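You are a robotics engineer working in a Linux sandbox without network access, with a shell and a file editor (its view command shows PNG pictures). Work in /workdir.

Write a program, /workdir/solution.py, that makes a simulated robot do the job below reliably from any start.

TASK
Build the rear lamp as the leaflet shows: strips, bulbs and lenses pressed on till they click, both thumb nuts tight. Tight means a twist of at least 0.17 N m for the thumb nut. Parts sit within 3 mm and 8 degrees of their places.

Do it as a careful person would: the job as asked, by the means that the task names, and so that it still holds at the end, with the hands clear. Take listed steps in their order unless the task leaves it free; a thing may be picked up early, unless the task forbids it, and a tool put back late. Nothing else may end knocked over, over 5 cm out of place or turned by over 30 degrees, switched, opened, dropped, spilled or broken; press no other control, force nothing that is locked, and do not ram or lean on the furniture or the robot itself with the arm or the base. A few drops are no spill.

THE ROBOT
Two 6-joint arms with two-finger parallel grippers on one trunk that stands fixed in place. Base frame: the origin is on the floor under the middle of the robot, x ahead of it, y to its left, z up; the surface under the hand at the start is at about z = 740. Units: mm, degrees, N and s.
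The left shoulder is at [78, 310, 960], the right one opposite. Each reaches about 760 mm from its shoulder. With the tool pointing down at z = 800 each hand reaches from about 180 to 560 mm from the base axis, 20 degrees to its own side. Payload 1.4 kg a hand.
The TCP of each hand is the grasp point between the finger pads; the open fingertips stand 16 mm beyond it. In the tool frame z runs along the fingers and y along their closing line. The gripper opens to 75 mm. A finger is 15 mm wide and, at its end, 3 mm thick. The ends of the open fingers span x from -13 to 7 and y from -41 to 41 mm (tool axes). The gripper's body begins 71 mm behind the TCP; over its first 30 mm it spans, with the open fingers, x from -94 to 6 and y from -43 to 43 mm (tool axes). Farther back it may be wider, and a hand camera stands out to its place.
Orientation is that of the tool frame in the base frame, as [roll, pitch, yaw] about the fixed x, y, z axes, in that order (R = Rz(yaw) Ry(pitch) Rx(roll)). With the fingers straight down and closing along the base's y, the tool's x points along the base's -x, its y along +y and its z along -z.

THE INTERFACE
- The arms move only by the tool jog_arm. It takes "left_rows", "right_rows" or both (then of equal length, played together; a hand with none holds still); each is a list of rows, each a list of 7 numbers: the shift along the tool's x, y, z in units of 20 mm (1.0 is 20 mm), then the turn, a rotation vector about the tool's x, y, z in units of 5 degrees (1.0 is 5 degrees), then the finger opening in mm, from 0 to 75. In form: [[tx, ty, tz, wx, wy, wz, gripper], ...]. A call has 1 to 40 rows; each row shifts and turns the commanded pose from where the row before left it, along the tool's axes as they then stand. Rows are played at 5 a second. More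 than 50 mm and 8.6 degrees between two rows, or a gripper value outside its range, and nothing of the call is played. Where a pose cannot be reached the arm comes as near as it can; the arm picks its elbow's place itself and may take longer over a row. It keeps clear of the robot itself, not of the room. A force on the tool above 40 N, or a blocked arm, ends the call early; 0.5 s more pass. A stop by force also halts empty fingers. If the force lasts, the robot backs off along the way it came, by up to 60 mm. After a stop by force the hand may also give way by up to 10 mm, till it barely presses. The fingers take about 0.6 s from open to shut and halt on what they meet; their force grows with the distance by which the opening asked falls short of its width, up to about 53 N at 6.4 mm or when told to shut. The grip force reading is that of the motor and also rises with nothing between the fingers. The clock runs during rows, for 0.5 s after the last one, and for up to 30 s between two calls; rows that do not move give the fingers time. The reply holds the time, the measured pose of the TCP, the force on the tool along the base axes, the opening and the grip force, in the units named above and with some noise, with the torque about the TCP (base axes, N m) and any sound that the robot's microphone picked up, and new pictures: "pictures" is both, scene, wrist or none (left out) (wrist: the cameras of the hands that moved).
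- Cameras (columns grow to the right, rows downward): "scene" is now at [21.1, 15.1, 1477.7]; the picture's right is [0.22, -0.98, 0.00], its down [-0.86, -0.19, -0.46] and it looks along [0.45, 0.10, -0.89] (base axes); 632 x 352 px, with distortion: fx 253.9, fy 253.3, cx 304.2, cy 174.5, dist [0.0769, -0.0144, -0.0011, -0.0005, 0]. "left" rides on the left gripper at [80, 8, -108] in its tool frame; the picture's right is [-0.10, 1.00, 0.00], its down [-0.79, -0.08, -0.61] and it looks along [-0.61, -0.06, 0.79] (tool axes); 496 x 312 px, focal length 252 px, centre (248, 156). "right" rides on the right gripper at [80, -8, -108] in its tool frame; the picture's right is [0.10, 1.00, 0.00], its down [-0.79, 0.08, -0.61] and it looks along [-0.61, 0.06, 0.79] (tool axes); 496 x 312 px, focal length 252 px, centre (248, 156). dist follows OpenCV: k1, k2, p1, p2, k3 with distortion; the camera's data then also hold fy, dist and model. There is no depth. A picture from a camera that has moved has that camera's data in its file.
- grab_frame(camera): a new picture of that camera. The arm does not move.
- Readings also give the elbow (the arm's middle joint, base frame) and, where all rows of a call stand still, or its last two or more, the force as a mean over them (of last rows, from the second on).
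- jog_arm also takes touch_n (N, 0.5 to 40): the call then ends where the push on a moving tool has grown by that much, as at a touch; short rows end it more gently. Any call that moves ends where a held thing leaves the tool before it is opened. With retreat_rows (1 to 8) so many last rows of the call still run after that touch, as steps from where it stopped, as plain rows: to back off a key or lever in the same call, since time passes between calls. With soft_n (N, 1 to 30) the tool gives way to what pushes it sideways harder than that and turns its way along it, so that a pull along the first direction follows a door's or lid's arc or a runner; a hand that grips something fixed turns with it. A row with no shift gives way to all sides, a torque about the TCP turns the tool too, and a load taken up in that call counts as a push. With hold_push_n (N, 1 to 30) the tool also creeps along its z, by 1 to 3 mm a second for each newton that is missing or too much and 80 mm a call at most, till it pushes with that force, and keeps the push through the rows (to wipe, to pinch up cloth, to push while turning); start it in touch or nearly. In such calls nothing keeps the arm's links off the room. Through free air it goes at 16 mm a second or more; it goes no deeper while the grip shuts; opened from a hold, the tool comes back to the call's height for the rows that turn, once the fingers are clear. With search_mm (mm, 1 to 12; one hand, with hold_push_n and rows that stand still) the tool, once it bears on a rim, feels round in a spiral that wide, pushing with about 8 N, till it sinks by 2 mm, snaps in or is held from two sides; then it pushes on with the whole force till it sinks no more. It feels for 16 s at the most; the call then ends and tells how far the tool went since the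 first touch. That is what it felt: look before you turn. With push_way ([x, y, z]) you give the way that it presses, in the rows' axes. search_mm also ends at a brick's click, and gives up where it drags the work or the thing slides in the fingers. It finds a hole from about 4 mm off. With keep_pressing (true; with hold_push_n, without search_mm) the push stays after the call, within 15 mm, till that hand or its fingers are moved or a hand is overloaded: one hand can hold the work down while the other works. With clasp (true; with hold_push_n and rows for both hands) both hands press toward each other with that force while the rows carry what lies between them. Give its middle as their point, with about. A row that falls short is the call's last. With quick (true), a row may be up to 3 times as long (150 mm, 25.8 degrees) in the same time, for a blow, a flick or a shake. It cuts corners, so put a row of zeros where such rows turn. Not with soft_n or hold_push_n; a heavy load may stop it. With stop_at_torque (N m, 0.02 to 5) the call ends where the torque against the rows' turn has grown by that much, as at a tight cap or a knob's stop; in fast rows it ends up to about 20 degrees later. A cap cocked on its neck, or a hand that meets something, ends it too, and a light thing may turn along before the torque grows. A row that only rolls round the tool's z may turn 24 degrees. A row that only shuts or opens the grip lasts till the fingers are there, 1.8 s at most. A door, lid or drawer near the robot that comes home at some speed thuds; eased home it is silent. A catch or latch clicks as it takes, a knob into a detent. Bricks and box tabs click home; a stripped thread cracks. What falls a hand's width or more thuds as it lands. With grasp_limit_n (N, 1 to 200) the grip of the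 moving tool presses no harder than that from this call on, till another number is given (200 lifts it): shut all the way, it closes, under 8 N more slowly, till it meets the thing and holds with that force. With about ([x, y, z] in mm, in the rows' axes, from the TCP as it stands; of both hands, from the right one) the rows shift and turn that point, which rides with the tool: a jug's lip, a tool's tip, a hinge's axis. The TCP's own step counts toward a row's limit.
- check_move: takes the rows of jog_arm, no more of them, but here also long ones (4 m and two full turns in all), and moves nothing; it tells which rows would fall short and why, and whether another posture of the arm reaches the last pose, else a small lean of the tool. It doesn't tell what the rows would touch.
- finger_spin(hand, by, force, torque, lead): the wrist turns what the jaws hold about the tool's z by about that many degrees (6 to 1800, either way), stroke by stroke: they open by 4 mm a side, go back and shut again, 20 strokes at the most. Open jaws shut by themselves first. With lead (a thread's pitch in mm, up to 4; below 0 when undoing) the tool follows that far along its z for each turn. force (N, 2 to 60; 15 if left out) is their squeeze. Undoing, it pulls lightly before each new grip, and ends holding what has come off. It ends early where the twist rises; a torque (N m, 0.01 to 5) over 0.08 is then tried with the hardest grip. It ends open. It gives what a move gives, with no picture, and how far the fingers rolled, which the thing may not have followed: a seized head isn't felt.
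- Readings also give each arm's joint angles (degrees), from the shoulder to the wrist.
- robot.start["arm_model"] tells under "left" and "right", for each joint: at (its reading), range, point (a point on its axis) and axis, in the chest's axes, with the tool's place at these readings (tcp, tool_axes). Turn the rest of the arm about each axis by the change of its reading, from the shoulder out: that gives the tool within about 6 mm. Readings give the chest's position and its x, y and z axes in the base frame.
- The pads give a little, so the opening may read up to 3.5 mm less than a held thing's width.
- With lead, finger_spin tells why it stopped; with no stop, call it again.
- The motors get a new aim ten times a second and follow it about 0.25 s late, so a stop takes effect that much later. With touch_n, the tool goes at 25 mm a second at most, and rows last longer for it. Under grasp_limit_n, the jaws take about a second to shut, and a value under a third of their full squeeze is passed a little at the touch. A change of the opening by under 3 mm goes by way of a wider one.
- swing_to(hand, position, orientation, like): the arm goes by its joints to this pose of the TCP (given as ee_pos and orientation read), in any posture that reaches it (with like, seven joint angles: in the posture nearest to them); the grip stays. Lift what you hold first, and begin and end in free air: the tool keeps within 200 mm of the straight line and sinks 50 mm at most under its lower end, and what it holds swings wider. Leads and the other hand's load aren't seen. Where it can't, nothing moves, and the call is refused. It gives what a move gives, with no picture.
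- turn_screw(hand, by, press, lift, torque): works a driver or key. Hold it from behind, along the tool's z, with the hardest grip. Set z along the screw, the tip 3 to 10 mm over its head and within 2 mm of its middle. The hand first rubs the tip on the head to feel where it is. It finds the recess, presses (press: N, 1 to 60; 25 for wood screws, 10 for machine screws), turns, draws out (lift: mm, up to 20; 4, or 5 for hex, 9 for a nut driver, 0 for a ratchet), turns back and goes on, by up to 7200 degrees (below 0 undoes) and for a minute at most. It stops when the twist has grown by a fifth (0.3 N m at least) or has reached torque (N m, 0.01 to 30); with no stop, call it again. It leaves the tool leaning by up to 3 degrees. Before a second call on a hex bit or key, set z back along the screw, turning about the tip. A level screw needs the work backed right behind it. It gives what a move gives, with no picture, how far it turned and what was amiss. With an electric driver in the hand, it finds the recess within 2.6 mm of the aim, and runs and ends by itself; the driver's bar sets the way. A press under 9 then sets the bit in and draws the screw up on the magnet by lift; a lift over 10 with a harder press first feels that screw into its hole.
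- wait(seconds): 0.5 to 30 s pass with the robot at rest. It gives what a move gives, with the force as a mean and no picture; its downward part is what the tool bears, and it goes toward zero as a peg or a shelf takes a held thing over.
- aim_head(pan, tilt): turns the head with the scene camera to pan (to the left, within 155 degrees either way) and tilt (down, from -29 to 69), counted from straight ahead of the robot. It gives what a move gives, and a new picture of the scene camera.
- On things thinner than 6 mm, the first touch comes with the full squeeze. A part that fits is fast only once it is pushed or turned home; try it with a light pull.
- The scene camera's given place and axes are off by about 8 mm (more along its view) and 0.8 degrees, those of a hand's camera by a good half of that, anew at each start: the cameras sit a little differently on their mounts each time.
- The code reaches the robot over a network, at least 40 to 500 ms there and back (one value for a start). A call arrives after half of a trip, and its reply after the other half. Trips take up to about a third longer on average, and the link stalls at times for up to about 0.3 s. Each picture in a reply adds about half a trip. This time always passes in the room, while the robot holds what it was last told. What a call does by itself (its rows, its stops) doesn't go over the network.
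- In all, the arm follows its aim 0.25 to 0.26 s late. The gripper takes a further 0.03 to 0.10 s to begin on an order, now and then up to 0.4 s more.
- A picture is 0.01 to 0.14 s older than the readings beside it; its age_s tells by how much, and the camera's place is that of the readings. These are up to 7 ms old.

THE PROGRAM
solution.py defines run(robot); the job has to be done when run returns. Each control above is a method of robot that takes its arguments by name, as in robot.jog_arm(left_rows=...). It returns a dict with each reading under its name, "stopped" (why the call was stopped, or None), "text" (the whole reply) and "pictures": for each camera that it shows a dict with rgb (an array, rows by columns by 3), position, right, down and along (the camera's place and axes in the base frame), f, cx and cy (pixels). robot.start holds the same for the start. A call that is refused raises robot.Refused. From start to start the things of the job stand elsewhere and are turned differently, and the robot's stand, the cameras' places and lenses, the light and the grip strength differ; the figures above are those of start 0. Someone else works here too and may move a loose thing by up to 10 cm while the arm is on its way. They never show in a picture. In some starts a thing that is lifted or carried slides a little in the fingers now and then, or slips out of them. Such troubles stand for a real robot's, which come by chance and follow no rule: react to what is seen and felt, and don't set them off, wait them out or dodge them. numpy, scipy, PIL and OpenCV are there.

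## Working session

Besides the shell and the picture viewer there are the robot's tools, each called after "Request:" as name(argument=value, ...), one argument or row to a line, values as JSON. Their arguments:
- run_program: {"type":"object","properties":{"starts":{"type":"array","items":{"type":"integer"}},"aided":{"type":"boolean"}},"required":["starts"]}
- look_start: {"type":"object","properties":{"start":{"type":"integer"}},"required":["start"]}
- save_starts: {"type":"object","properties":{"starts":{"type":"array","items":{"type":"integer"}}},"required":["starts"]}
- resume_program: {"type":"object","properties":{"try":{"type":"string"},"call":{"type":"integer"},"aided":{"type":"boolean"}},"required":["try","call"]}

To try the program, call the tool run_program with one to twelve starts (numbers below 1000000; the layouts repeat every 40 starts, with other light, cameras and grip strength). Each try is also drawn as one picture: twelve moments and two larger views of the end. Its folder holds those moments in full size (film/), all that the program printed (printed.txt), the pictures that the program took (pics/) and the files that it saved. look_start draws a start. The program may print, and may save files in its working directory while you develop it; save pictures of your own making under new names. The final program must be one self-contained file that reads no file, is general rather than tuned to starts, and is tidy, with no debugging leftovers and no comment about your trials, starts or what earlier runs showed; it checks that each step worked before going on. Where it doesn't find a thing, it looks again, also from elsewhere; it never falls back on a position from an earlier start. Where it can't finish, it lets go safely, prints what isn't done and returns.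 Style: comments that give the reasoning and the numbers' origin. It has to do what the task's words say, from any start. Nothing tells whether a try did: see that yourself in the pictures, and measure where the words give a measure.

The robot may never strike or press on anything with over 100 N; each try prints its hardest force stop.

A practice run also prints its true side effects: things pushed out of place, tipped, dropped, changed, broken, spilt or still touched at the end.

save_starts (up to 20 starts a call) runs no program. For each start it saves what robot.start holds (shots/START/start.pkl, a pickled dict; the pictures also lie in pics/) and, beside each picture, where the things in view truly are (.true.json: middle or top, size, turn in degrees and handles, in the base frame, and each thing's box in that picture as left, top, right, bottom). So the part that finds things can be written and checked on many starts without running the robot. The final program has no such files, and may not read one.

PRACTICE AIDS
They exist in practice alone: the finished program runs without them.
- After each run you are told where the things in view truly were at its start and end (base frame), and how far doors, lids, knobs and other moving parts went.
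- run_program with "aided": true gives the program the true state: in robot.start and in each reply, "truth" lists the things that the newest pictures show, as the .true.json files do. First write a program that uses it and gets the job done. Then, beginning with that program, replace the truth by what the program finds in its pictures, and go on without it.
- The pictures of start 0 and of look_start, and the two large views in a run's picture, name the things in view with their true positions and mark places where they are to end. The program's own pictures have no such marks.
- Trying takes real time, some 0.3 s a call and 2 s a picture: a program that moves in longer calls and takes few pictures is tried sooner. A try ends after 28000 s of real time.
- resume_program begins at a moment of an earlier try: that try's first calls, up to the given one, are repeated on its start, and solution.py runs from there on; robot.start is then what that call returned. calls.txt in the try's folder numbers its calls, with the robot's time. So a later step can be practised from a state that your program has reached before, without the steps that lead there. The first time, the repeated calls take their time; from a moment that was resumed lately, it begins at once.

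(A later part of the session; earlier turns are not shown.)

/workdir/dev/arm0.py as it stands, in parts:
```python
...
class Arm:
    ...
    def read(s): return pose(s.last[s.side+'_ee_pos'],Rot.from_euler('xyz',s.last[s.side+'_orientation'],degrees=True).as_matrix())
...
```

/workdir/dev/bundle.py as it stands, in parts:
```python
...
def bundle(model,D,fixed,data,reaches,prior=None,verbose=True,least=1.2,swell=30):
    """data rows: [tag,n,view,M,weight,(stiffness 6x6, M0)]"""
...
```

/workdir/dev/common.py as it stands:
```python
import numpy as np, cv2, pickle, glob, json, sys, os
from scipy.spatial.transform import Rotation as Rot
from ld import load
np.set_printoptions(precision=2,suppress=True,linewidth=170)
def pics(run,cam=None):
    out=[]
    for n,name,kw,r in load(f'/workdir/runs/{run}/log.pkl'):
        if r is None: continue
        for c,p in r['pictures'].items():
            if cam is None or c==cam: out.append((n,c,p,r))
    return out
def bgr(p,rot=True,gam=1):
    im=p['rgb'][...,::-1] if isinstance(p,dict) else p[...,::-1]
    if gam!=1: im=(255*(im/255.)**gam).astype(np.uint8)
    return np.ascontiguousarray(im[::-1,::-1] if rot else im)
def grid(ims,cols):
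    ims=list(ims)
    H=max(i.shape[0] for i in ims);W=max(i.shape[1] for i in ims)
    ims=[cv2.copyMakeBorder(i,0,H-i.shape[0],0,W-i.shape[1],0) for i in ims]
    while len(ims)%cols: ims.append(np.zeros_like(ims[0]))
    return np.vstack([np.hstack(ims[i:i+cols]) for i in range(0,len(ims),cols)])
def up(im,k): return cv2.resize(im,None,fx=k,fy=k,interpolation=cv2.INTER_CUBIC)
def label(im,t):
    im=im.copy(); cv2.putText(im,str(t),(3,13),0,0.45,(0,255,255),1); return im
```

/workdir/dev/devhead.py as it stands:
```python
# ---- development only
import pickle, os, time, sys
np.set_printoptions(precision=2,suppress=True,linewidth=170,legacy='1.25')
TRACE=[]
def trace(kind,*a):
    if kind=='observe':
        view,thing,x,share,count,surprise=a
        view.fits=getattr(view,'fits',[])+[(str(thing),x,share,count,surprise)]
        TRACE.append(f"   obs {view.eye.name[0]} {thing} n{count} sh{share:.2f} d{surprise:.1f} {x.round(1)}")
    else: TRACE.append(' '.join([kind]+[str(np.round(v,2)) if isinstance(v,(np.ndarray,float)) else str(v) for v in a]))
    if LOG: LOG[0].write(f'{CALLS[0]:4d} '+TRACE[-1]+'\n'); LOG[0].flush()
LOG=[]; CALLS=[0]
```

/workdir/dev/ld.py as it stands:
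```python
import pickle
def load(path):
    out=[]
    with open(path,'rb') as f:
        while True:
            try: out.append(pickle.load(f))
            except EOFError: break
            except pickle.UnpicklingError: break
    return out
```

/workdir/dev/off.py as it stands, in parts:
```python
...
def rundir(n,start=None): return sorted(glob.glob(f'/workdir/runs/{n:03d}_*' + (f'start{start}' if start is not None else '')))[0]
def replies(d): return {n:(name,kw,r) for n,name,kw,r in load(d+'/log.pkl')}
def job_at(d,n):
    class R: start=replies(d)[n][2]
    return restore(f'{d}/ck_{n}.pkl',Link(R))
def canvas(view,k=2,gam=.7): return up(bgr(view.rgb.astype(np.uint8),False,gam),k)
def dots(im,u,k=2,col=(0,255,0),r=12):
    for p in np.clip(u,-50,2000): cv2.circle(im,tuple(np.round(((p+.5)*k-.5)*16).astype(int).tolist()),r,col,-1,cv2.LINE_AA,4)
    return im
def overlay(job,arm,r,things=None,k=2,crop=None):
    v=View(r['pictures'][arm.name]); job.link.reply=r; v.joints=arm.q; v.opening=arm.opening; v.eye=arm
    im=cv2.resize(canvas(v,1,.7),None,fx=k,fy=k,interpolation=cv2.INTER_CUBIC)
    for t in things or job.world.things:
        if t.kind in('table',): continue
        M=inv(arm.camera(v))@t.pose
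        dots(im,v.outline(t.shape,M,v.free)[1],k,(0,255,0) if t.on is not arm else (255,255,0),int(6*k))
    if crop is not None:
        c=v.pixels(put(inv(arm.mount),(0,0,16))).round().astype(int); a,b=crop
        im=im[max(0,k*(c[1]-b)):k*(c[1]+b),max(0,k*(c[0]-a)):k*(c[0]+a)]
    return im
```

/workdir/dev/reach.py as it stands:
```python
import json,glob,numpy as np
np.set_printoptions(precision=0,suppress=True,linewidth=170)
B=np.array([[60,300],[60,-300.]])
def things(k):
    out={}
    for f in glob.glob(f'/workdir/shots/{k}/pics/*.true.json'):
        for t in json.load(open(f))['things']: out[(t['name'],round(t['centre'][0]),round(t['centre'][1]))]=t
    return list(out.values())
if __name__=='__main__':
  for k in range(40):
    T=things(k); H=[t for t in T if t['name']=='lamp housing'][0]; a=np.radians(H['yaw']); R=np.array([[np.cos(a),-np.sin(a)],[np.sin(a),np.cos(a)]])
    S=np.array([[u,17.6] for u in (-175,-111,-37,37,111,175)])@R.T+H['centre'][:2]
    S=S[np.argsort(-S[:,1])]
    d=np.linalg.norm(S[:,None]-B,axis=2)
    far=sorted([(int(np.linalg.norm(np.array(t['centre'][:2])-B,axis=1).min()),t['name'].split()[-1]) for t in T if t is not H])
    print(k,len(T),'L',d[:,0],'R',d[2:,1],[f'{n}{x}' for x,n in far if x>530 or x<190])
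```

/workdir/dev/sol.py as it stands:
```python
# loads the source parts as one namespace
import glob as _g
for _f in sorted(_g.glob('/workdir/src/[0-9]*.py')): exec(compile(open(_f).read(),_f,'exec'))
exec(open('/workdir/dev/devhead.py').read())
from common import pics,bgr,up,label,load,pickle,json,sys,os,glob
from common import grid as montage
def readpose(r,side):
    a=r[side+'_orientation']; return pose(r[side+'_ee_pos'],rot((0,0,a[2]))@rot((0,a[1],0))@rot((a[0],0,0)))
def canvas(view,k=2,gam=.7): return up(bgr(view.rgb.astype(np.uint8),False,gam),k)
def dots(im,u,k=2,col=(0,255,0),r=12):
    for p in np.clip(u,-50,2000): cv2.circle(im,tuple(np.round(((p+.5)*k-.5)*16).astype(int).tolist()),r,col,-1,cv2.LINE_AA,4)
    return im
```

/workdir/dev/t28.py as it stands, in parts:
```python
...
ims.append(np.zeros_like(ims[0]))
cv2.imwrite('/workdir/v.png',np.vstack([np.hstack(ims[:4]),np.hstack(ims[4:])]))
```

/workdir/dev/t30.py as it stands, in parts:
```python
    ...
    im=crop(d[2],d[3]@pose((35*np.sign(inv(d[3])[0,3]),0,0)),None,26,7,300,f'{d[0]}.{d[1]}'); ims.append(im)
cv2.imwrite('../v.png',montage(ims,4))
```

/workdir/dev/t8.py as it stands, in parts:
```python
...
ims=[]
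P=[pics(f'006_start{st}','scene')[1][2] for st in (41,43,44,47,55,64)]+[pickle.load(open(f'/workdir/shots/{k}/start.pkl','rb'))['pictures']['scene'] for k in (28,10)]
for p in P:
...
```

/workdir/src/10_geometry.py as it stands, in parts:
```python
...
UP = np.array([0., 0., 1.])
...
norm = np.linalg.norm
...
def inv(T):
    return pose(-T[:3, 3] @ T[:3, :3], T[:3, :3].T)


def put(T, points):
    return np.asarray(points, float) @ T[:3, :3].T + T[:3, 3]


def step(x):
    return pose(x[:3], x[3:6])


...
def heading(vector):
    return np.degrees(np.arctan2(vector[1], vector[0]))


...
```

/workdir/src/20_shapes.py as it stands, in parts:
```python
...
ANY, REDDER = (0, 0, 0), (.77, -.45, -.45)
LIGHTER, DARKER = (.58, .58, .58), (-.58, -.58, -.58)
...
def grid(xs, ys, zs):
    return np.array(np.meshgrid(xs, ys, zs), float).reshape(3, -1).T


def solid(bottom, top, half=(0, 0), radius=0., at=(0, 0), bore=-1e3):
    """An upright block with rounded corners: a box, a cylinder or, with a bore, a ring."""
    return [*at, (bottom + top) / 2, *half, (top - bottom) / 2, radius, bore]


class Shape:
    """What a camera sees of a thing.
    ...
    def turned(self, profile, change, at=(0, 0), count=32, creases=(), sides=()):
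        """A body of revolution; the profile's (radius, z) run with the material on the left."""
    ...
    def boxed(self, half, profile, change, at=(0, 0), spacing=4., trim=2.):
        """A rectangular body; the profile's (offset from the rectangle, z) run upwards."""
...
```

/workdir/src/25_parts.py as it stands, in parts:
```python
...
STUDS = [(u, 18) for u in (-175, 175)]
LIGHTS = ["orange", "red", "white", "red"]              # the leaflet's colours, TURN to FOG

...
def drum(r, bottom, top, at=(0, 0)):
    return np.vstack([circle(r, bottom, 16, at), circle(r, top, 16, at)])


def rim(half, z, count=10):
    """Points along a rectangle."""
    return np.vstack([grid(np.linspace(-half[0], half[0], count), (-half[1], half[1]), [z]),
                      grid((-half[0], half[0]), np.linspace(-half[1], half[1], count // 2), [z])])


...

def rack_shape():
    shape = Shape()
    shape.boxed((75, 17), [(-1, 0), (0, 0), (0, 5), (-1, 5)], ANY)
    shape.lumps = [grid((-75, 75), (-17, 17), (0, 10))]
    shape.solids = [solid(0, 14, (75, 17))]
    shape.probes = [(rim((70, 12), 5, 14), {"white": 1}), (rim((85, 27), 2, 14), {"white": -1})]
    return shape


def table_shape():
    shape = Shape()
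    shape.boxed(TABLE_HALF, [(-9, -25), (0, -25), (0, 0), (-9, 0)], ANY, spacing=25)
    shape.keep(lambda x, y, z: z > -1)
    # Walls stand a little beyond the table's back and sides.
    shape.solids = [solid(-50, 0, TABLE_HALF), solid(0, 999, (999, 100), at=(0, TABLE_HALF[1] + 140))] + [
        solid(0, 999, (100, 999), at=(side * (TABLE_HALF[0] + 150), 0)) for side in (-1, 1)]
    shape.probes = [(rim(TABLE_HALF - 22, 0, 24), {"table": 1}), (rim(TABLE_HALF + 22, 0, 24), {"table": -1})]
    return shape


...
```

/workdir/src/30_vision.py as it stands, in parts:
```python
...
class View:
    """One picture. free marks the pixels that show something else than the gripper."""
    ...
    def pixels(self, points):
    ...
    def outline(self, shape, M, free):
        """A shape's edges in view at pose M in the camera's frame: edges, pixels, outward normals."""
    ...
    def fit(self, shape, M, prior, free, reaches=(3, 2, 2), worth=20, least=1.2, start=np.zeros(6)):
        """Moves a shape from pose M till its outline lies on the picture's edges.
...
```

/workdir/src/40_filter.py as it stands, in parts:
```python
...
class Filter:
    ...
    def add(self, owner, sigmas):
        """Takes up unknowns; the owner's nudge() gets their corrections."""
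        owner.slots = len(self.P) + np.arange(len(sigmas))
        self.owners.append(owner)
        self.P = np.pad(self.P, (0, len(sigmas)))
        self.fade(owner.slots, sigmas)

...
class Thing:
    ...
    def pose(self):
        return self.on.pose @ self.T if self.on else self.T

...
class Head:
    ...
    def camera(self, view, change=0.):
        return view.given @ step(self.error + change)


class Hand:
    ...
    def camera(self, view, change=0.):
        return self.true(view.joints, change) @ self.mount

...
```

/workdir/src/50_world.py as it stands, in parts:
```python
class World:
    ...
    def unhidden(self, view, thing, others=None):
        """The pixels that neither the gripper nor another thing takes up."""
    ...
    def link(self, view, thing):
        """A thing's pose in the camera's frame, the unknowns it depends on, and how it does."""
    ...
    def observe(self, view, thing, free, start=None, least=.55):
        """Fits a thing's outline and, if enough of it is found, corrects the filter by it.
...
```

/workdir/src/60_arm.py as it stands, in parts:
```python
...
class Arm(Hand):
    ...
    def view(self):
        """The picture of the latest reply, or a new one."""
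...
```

```bash
cd /workdir; grep -v jog_arm runs/017_start0/trace.txt | cut -c1-130
```

```text
  36 plan strip right direct 0.0 [ 282. -217.  740.]
  38    obs r housing n15 sh1.00 d2.1 [ 1.6 -0.3 -4.6 -0.2 -0.3 -0.2]
  38    obs r strip n73 sh0.79 d0.5 [-0.6  0.4 -0.6 -0.1 -0.  -0.2]
  39    obs r housing n0 sh0.00 d0.0 [0. 0. 0. 0. 0. 0.]
  39    obs r strip n73 sh0.82 d1.4 [-0.5  1.5  0.6  0.1  0.1 -0.1]
  40 at grip [-0.66 -0.03 -0.67 -0.01 -0.04  0.05]
  43    obs r housing n176 sh0.85 d1.5 [ 1.6 -0.5 -0.2  0.  -0.   0. ]
  43    obs r strip n73 sh0.81 d0.6 [ 0.1  0.  -0.3 -0.  -0.5  0.2]
  44    obs r housing n141 sh0.79 d0.8 [0.  0.2 0.2 0.  0.1 0. ]
  44    obs r strip n73 sh0.77 d0.9 [-0.2 -0.   0.2  0.   0.3  0.1]
  44 CHECKPOINT strip over
  44 COMPARE strip [-0.82  0.24 -0.74] 0.25
  46 lower 2.5 [-1.44 -0.04  2.33 -0.15  0.2  -0.11] 1.98
  47 lower -1.5 [-1.89 -0.53  1.23 -0.15  0.3  -0.21] 5.58
  48 lower -3.5 [-1.79 -0.33  0.33 -0.15  0.3  -0.21] 5.44
  49 lower -5.5 [-2.   -0.43  0.03 -0.15  0.3  -0.21] 6.47
  50 lower -7.5 [-2.24 -0.56 -0.66 -0.25  0.4  -0.22] 10.58
  51 lower -9.5 [-2.45 -0.36 -1.26 -0.25  0.4  -0.22] 14.07
  52 lower -11.5 [-2.65 -0.36 -1.56 -0.25  0.4  -0.22] 15.08
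  53 lower -13.5 [-2.86 -0.39 -1.75 -0.35  0.4  -0.22] 16.26
  54 lower -15.5 [-3.1  -0.15 -2.46 -0.25  0.5  -0.12] 18.1
  55 lower -17.5 [-3.3  -0.09 -2.74 -0.35  0.5  -0.12] 20.56
  56    obs r housing n123 sh0.76 d1.5 [-0.3  0.   0.9  0.1  0.1 -0. ]
  56    obs r strip n73 sh0.68 d1.0 [-0.5 -0.1  0.3  0.   1.6 -0.1]
  56 CHECKPOINT strip over
  56 COMPARE strip [-1.21 -0.26 -0.61] -0.25
  58 lower 2.5 [-0.14 -0.05  2.81  0.18  0.1  -0.29] -0.72
  59 lower -1.5 [ 0.61 -1.27  0.02  0.08 -0.09 -0.29] 0.78
  60 lower -5.5 [ 1.13 -0.25 -1.98  0.08 -0.2  -0.29] 4.46
  64    obs r housing n222 sh0.90 d1.0 [-0.1  0.7 -0.2  0.1  0.  -0.1]
  64    obs r strip n73 sh0.78 d1.7 [ 0.8  0.3  0.2  0.   0.1 -0. ]
  64 CHECKPOINT strip on
  64 plan cup left direct 10.0 [550. 251. 740.]
  66    obs l housing n31 sh0.97 d1.0 [ 0.2  1.5  0.2  0.2 -0.   0. ]
  66    obs l cup n72 sh0.24 d4.0 [-3.9 17.8  0.2  0.1  0.1  0.1]
  67    obs l housing n27 sh0.96 d0.7 [ 0.   0.7  0.2  0.1 -0.  -0. ]
  67    obs l cup n72 sh0.02 d0.2 [ 1.   0.3  0.  -0.  -0.  -0. ]
  68 at grip [-0.29  1.15  1.7  -0.   -0.01 -0.28]
```

```bash
cd /workdir/dev; python - <<'E'
from off import *
d=rundir(13); R=replies(d); ims=[]
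ns=[n for n in sorted(R) if R[n][2]['pictures'].get('left')]
print(ns)
for n in (ns[1],ns[8],ns[15],ns[22]):
    ims.append(label(cv2.resize(canvas(View(R[n][2]['pictures']['left']),1,.8),None,fx=1.4,fy=1.4,interpolation=cv2.INTER_CUBIC),str(n)))
cv2.imwrite('/workdir/v.png',montage(ims,2))
E
```

```text
[0, 57, 58, 63, 64, 65, 68, 69, 70, 73, 74, 75, 78, 79, 80, 84, 85, 86, 89, 90, 91, 94, 95, 96, 99, 100, 101, 107, 108, 109, 112, 113, 114, 117, 118, 119, 122, 123, 124, 127, 128, 129, 130, 137]
```

View /workdir/v.png

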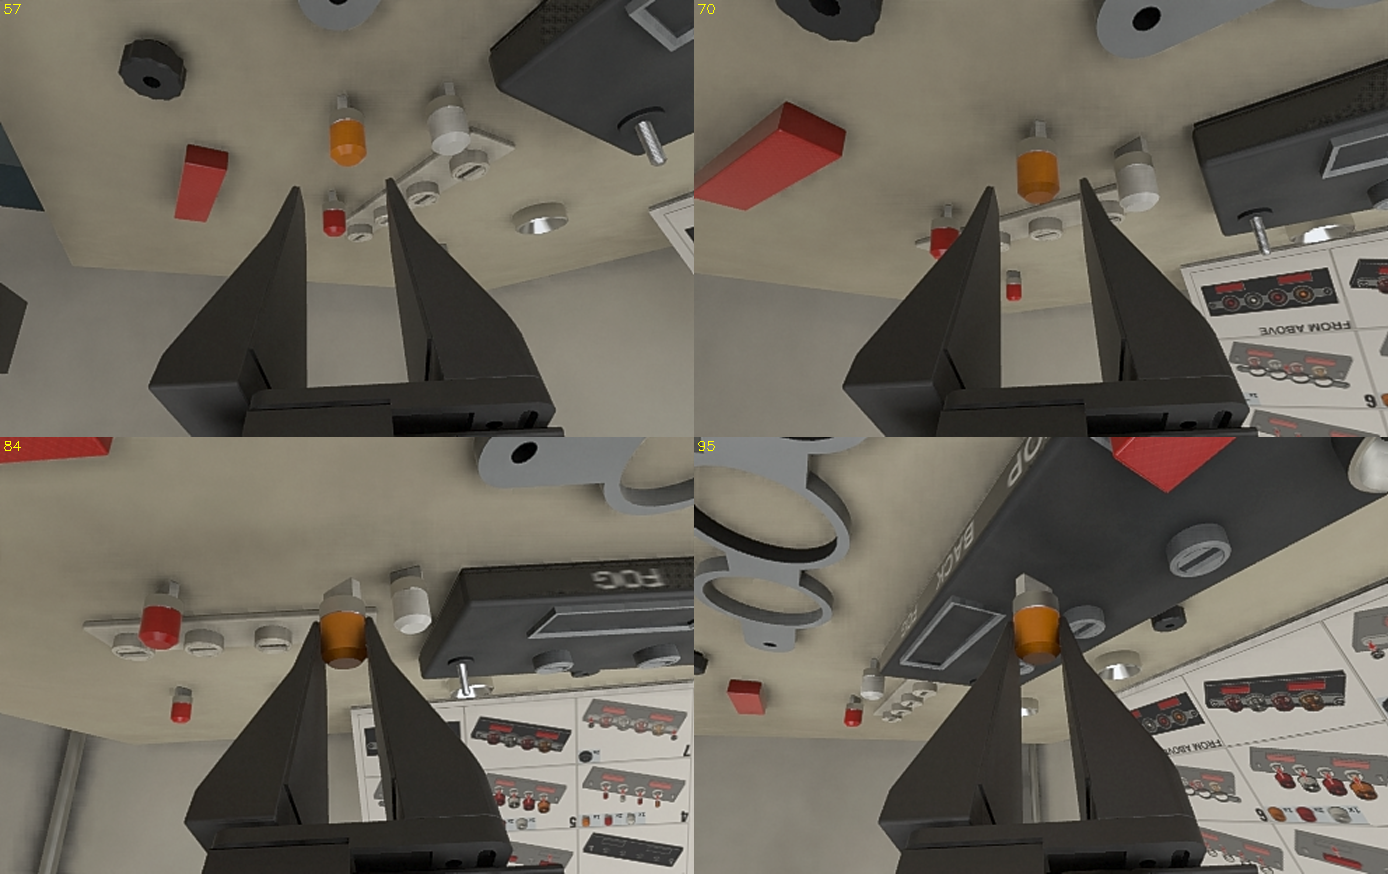

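```bash
cd /workdir/dev; cat > t32.py <<'E'
from sol import *
from reach import things
ims=[]
for k in range(0,40,2):
    s=pickle.load(open(f'/workdir/shots/{k}/start.pkl','rb')); v=View(s['pictures']['scene'])
    H=[t for t in things(k) if t['name']=='lamp housing'][0]; T=pose((*H['centre'][:2],745),(0,0,H['yaw'] if H['yaw']<0 else H['yaw']-180))
    g=np.stack(np.meshgrid(np.arange(-520,520,3.),-np.arange(-300,330,3.),[0.]),-1)[:,:,0]
    at=v.pixels(put(inv(v.given)@T,g.reshape(-1,3))).reshape(*g.shape[:2],2).astype(np.float32)
    im=cv2.remap(v.rgb,at,None,cv2.INTER_CUBIC); im=im/np.percentile(im,90)*200
    ims.append(label(np.clip(im,0,255).astype(np.uint8)[...,::-1].copy(),str(k)))
cv2.imwrite('../v.png',montage(ims,4))
E
OMP_NUM_THREADS=1 python t32.py
```

```text
(no output)
```

View /workdir/v.png

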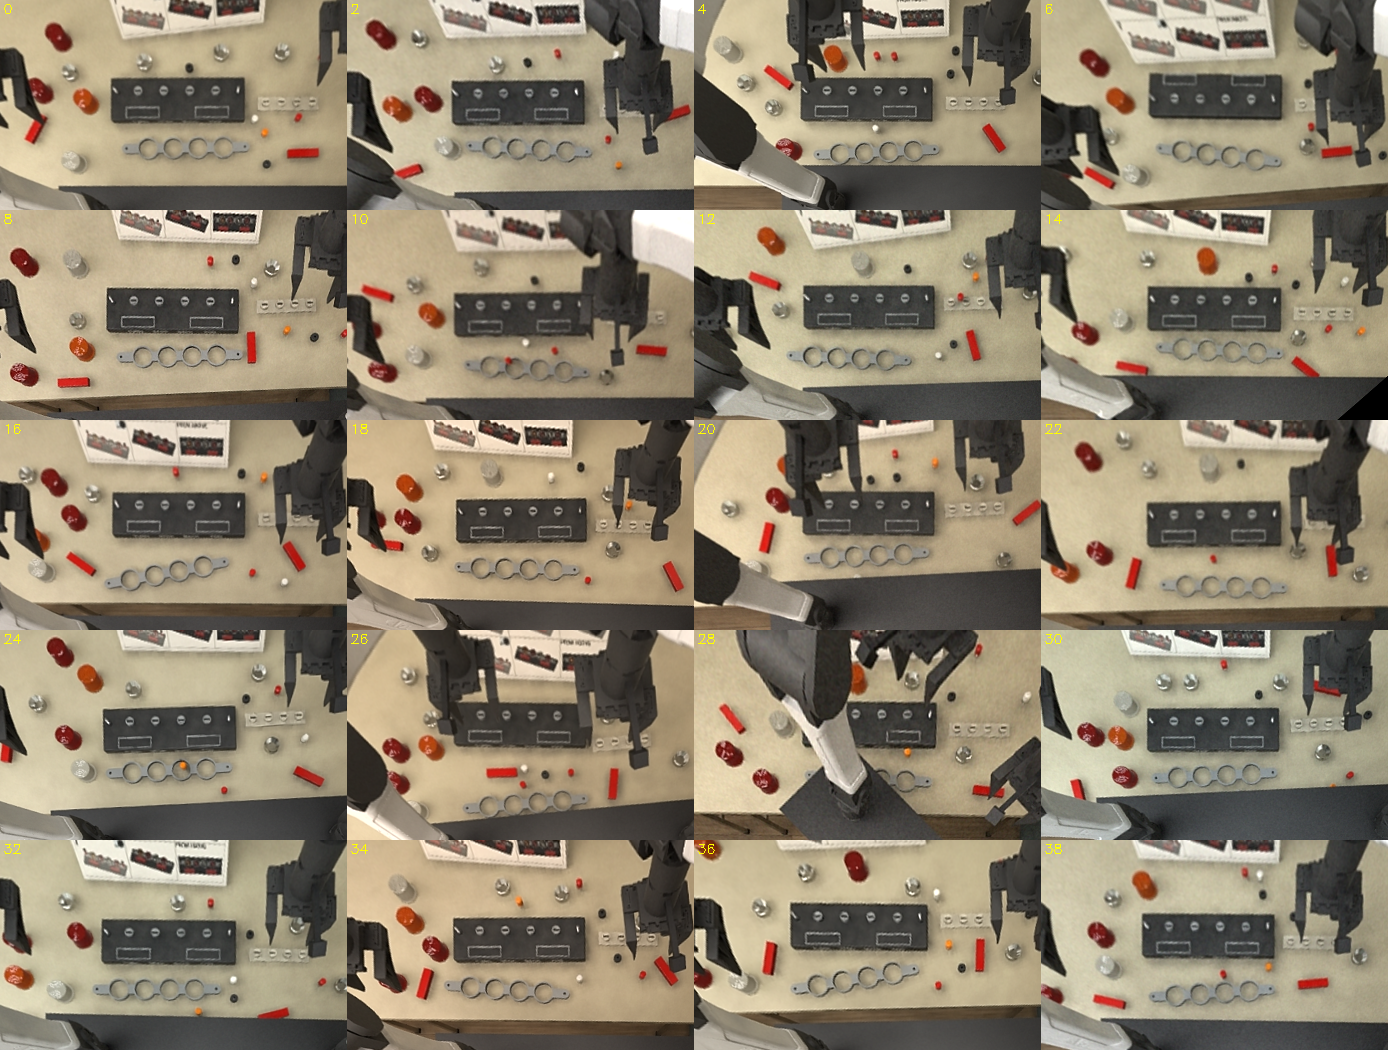

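```bash
cd /workdir/dev; cat > t33.py <<'E'
from off import *
import bundle as B
d=rundir(13); R=replies(d); job=job_at(d,128); w=job.world; arm=job.left; arm.held=None
def model(a=87,b=19,h=6,p=42,r=11.8,t=15.6,s=2.7,z=14.5):
    S=Shape(); S.boxed((a,b),[(-1,0),(0,0),(0,h),(-1,h)],ANY,spacing=6); S.edges[:,12]=1
    for u in (-1.5,-.5,.5,1.5):
        S.turned([(0,h),(r,h),(r,t),(0,t)],ANY,(u*p,0),24,creases=[2])
        for side in (-1,1): S.add(grid(u*p+np.linspace(-6,6,6),[s*side],[z]),(0,-side,0),UP,LIGHTER,True)
    return S
data=[]
for n in (57,58,69,70,79,80,84,90,91,100,101,113,114,123,124):
    job.link.reply=R[n][2]; v=arm.view(); w.observe(v,w.housing,w.unhidden(v,w.housing)); v.free=w.unhidden(v,None); v.cam=arm.camera(v); data.append([0,n,v,None,1])
v=data[0][2]
def hit(v,px,z):
    ray=v.cam[:3,:3]@np.r_[(np.array(px)-v.centre)/v.focal,1]; return v.cam[:3,3]+ray*(z-v.cam[2,3])/ray[2]
P=[hit(v,np.array(p)/1.4,755) for p in ((469,168),(424,197),(360,235))]; print(P,norm(P[0]-P[1]),norm(P[0]-P[2])/3)
T=pose((*((P[0]+P[2])/2)[:2],740),(0,0,heading(P[2]-P[0])))
for D in data:
    M=inv(D[2].cam)@T; x,_,sh,c=D[2].fit(model(),M,np.diag(np.square([2,2,.5,.2,.2,1])),D[2].free,(4,3,2,2),40); D[3]=M@step(x); D.append((np.diag(1/np.square([3,3,.5,.2,.2,1]))*.09*3,M))
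D,sh=B.bundle(model,dict(a=87,b=19,h=6,p=42,r=11.8,t=15.6,s=2.7,z=14.5),[],data,[4,4,3,3,2,2,2,1.5,1.5,1.5]); print(sh.round(2))
ims=[]
for q in (data[0],data[6],data[7],data[10]):
    v=q[2]; im=cv2.resize(canvas(v,1,.8),None,fx=3,fy=3,interpolation=cv2.INTER_CUBIC); dots(im,v.outline(model(**D),q[3],v.free)[1],3,(0,160,0),14)
    c=(v.pixels(q[3][:3,3])*3).astype(int); c[0]=np.clip(c[0],350,1138); ims.append(im[c[1]-150:c[1]+150,c[0]-350:c[0]+350])
cv2.imwrite('../v.png',montage(ims,2))
E
OMP_NUM_THREADS=1 python t33.py
```

```text
[array([ 424.91, -103.11,  755.  ]), array([ 426.86, -147.87,  755.  ]), array([ 426.28, -236.85,  755.  ])] 44.80428776865782 44.582741280297114
0.406 0.72 swell 0.03 {'a': 88.9, 'b': 19.43, 'h': 4.87, 'p': 43.33, 'r': 11.18, 't': 14.73, 's': 2.86, 'z': 14.5}
0.328 0.72 swell 0.01 {'a': 89.17, 'b': 19.43, 'h': 4.82, 'p': 43.47, 'r': 11.07, 't': 14.65, 's': 2.85, 'z': 14.59}
[0.7  0.73 0.86 0.79 0.82 0.76 0.78 0.71 0.7  0.59 0.53 0.73 0.65 0.72 0.65]
```

View /workdir/v.png

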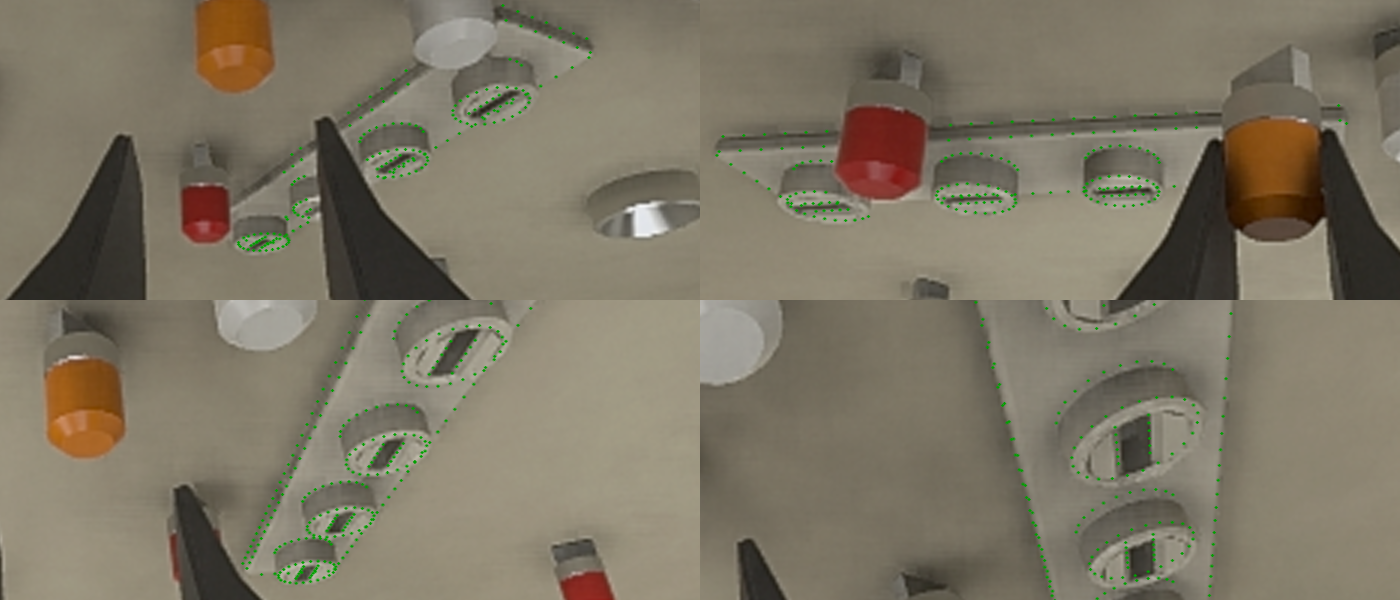

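```bash
cd /workdir; python - <<'E'
p='src/25_parts.py'; s=open(p).read()
old=s[s.index('def rack_shape'):s.index('def table_shape')]
new='''def rack_shape():
    shape = Shape()
    shape.boxed((89.5, 19.5), [(-1, 0), (0, 0), (0, 5.3), (-1, 5.3)], ANY, spacing=6)
    for u, _ in RACK:
        shape.turned([(0, 5.3), (11.2, 5.3), (11.2, 15), (0, 15)], ANY, (u, 0), 16)
        for side in (-1, 1):
            shape.add(grid(u + np.linspace(-6, 6, 4), [2.8 * side], [14.5]), (0, -side, 0), UP, LIGHTER, True)
    shape.lumps = [grid((-90, 90), (-20, 20), (0, 6))] + [drum(12, 6, 15, at) for at in RACK]
    shape.solids = [solid(0, 6, (90, 20))] + [solid(0, 16, radius=12, at=at) for at in RACK]
    shape.probes = [(rim((84, 14), 5, 14), {"white": 1}), (rim((101, 31), 2, 14), {"white": -1})]
    return shape


'''
s=s.replace(old,new).replace('LIGHTS = [','RACK = [(u, 0) for u in (-65.5, -21.8, 21.8, 65.5)]     # the bulb rack\'s slots, 6 mm above the table\nLIGHTS = [')
open(p,'w').write(s)
E
cd dev; cat replay.py; python - <<'E'
from common import load
L=load('/workdir/runs/006_start41/log.pkl')
print([(n,c,r[c+'_ee_pos'][2] if c!='scene' else 0) for n,name,kw,r in L if r for c in r['pictures']])
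E
```

```text
from sol import *
np.set_printoptions(legacy='1.25')
def handview(w,h,p,r):
    v=View(p); v.joints=joints(h.sign,readpose(r,h.name)); v.opening=r[h.name+'_opening']
    v.paint(v.free,[put(inv(h.mount),l) for l in finger_shape(v.opening,h.mount[:3,3]).lumps],0,2)
    w.filter.fade(h.slots[15:],h.PLAY); h.error[15:]=0
    w.develop(v,h); return v
def start_world(p,r):
    w=World(); head=Head(); w.filter.add(head,head.SIGMAS); v=View(p)
    L=[PLATE]+[l for side,sg in (('left',1),('right',-1)) for l in arm_lumps(sg,joints(sg,readpose(r,side)))]
    v.paint(v.free,[put(inv(v.given),l) for l in L],0,2); w.develop(v,head)
    free=w.unhidden(v,None)
    s,T=w.search(v,SHAPES['housing',None],(400,250,TABLE),400,14,range(0,180,10),free)
    y=heading(T[:3,0]); s,T=w.search(v,SHAPES['housing',None],T[:3,3],20,3,np.r_[y-8:y+9:2,y+172:y+189:2],free)
    w.housing=w.add('housing',None,T); w.observe(v,w.housing,free,least=.3); info=[round(s,2),v.fits[-1][2:4]]
    y=heading(T[:3,0]); s,T=w.search(v,SHAPES['table',None],T[:3,3],220,15,np.arange(y-12,y+13,3),free)
    w.table=w.add('table',None,T); w.observe(v,w.table,free,least=.3); info+=[round(s,2),v.fits[-1][2:4]]
    w.develop(v,head)
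    y=wrap(heading(w.table.T[:3,0])+90,180)-90
    s,T=w.search(v,SHAPES['leaflet',None],w.table.T[:3,3],300,10,np.arange(y-12,y+13,3),free)
    w.leaflet=w.add('leaflet',None,T); w.observe(v,w.leaflet,free,least=.1); info+=[round(s,2),v.fits[-1][2:4]]
    return w,head,v,info
def overlay(w,v,k=2,things=None):
    im=canvas(v,k)
    for t in things or w.things: dots(im,v.outline(t.shape,inv(v.eye.camera(v))@t.T,v.free)[1],k)
    return im
if __name__=='__main__':
    import time; ims=[]
    for st in (41,43,44,47,55,64):
        t0=time.time(); n,c,p,r=pics(f'006_start{st}','scene')[1]; w,head,v,info=start_world(p,r)
        H=[t for t in r['truth'] if t['name']=='lamp housing'][0]
        print(st,round(time.time()-t0,1),info,H['centre'],H['yaw'],[(t.T[:2,3].round(),round(heading(t.T[:3,0]),1)) for t in w.things])
        ims.append(overlay(w,v,1.4))
    cv2.imwrite('../v/a.png',montage(ims,2))
[(0, 'scene', 0), (0, 'right', 962.3), (0, 'left', 1020.0), (3, 'scene', 0), (4, 'left', 1148.1), (5, 'left', 1149.3), (6, 'left', 1149.0), (7, 'left', 951.5), (8, 'left', 950.4), (9, 'left', 950.4), (10, 'left', 947.7), (11, 'left', 899.5), (12, 'left', 849.4), (13, 'left', 849.9), (14, 'left', 859.6), (15, 'left', 859.4), (17, 'left', 837.8), (18, 'left', 837.8), (19, 'left', 837.8), (21, 'left', 834.9), (23, 'left', 832.4), (25, 'left', 831.4), (27, 'left', 830.9), (29, 'left', 832.7), (31, 'left', 830.5), (33, 'left', 831.6), (35, 'left', 832.1), (37, 'left', 831.2), (40, 'right', 989.8), (41, 'right', 993.8), (42, 'right', 1005.1), (43, 'right', 950.4), (44, 'right', 948.7), (45, 'right', 946.6), (46, 'right', 897.6), (47, 'right', 846.7), (48, 'right', 846.7), (49, 'right', 856.1), (50, 'right', 857.6), (52, 'right', 835.1), (54, 'right', 832.8), (55, 'right', 817.8), (56,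 'right', 818.3), (58, 'right', 834.4), (59, 'right', 816.8), (60, 'right', 817.2), (61, 'right', 830.7), (63, 'right', 832.0), (64, 'right', 817.3), (65, 'right', 819.1)]
```

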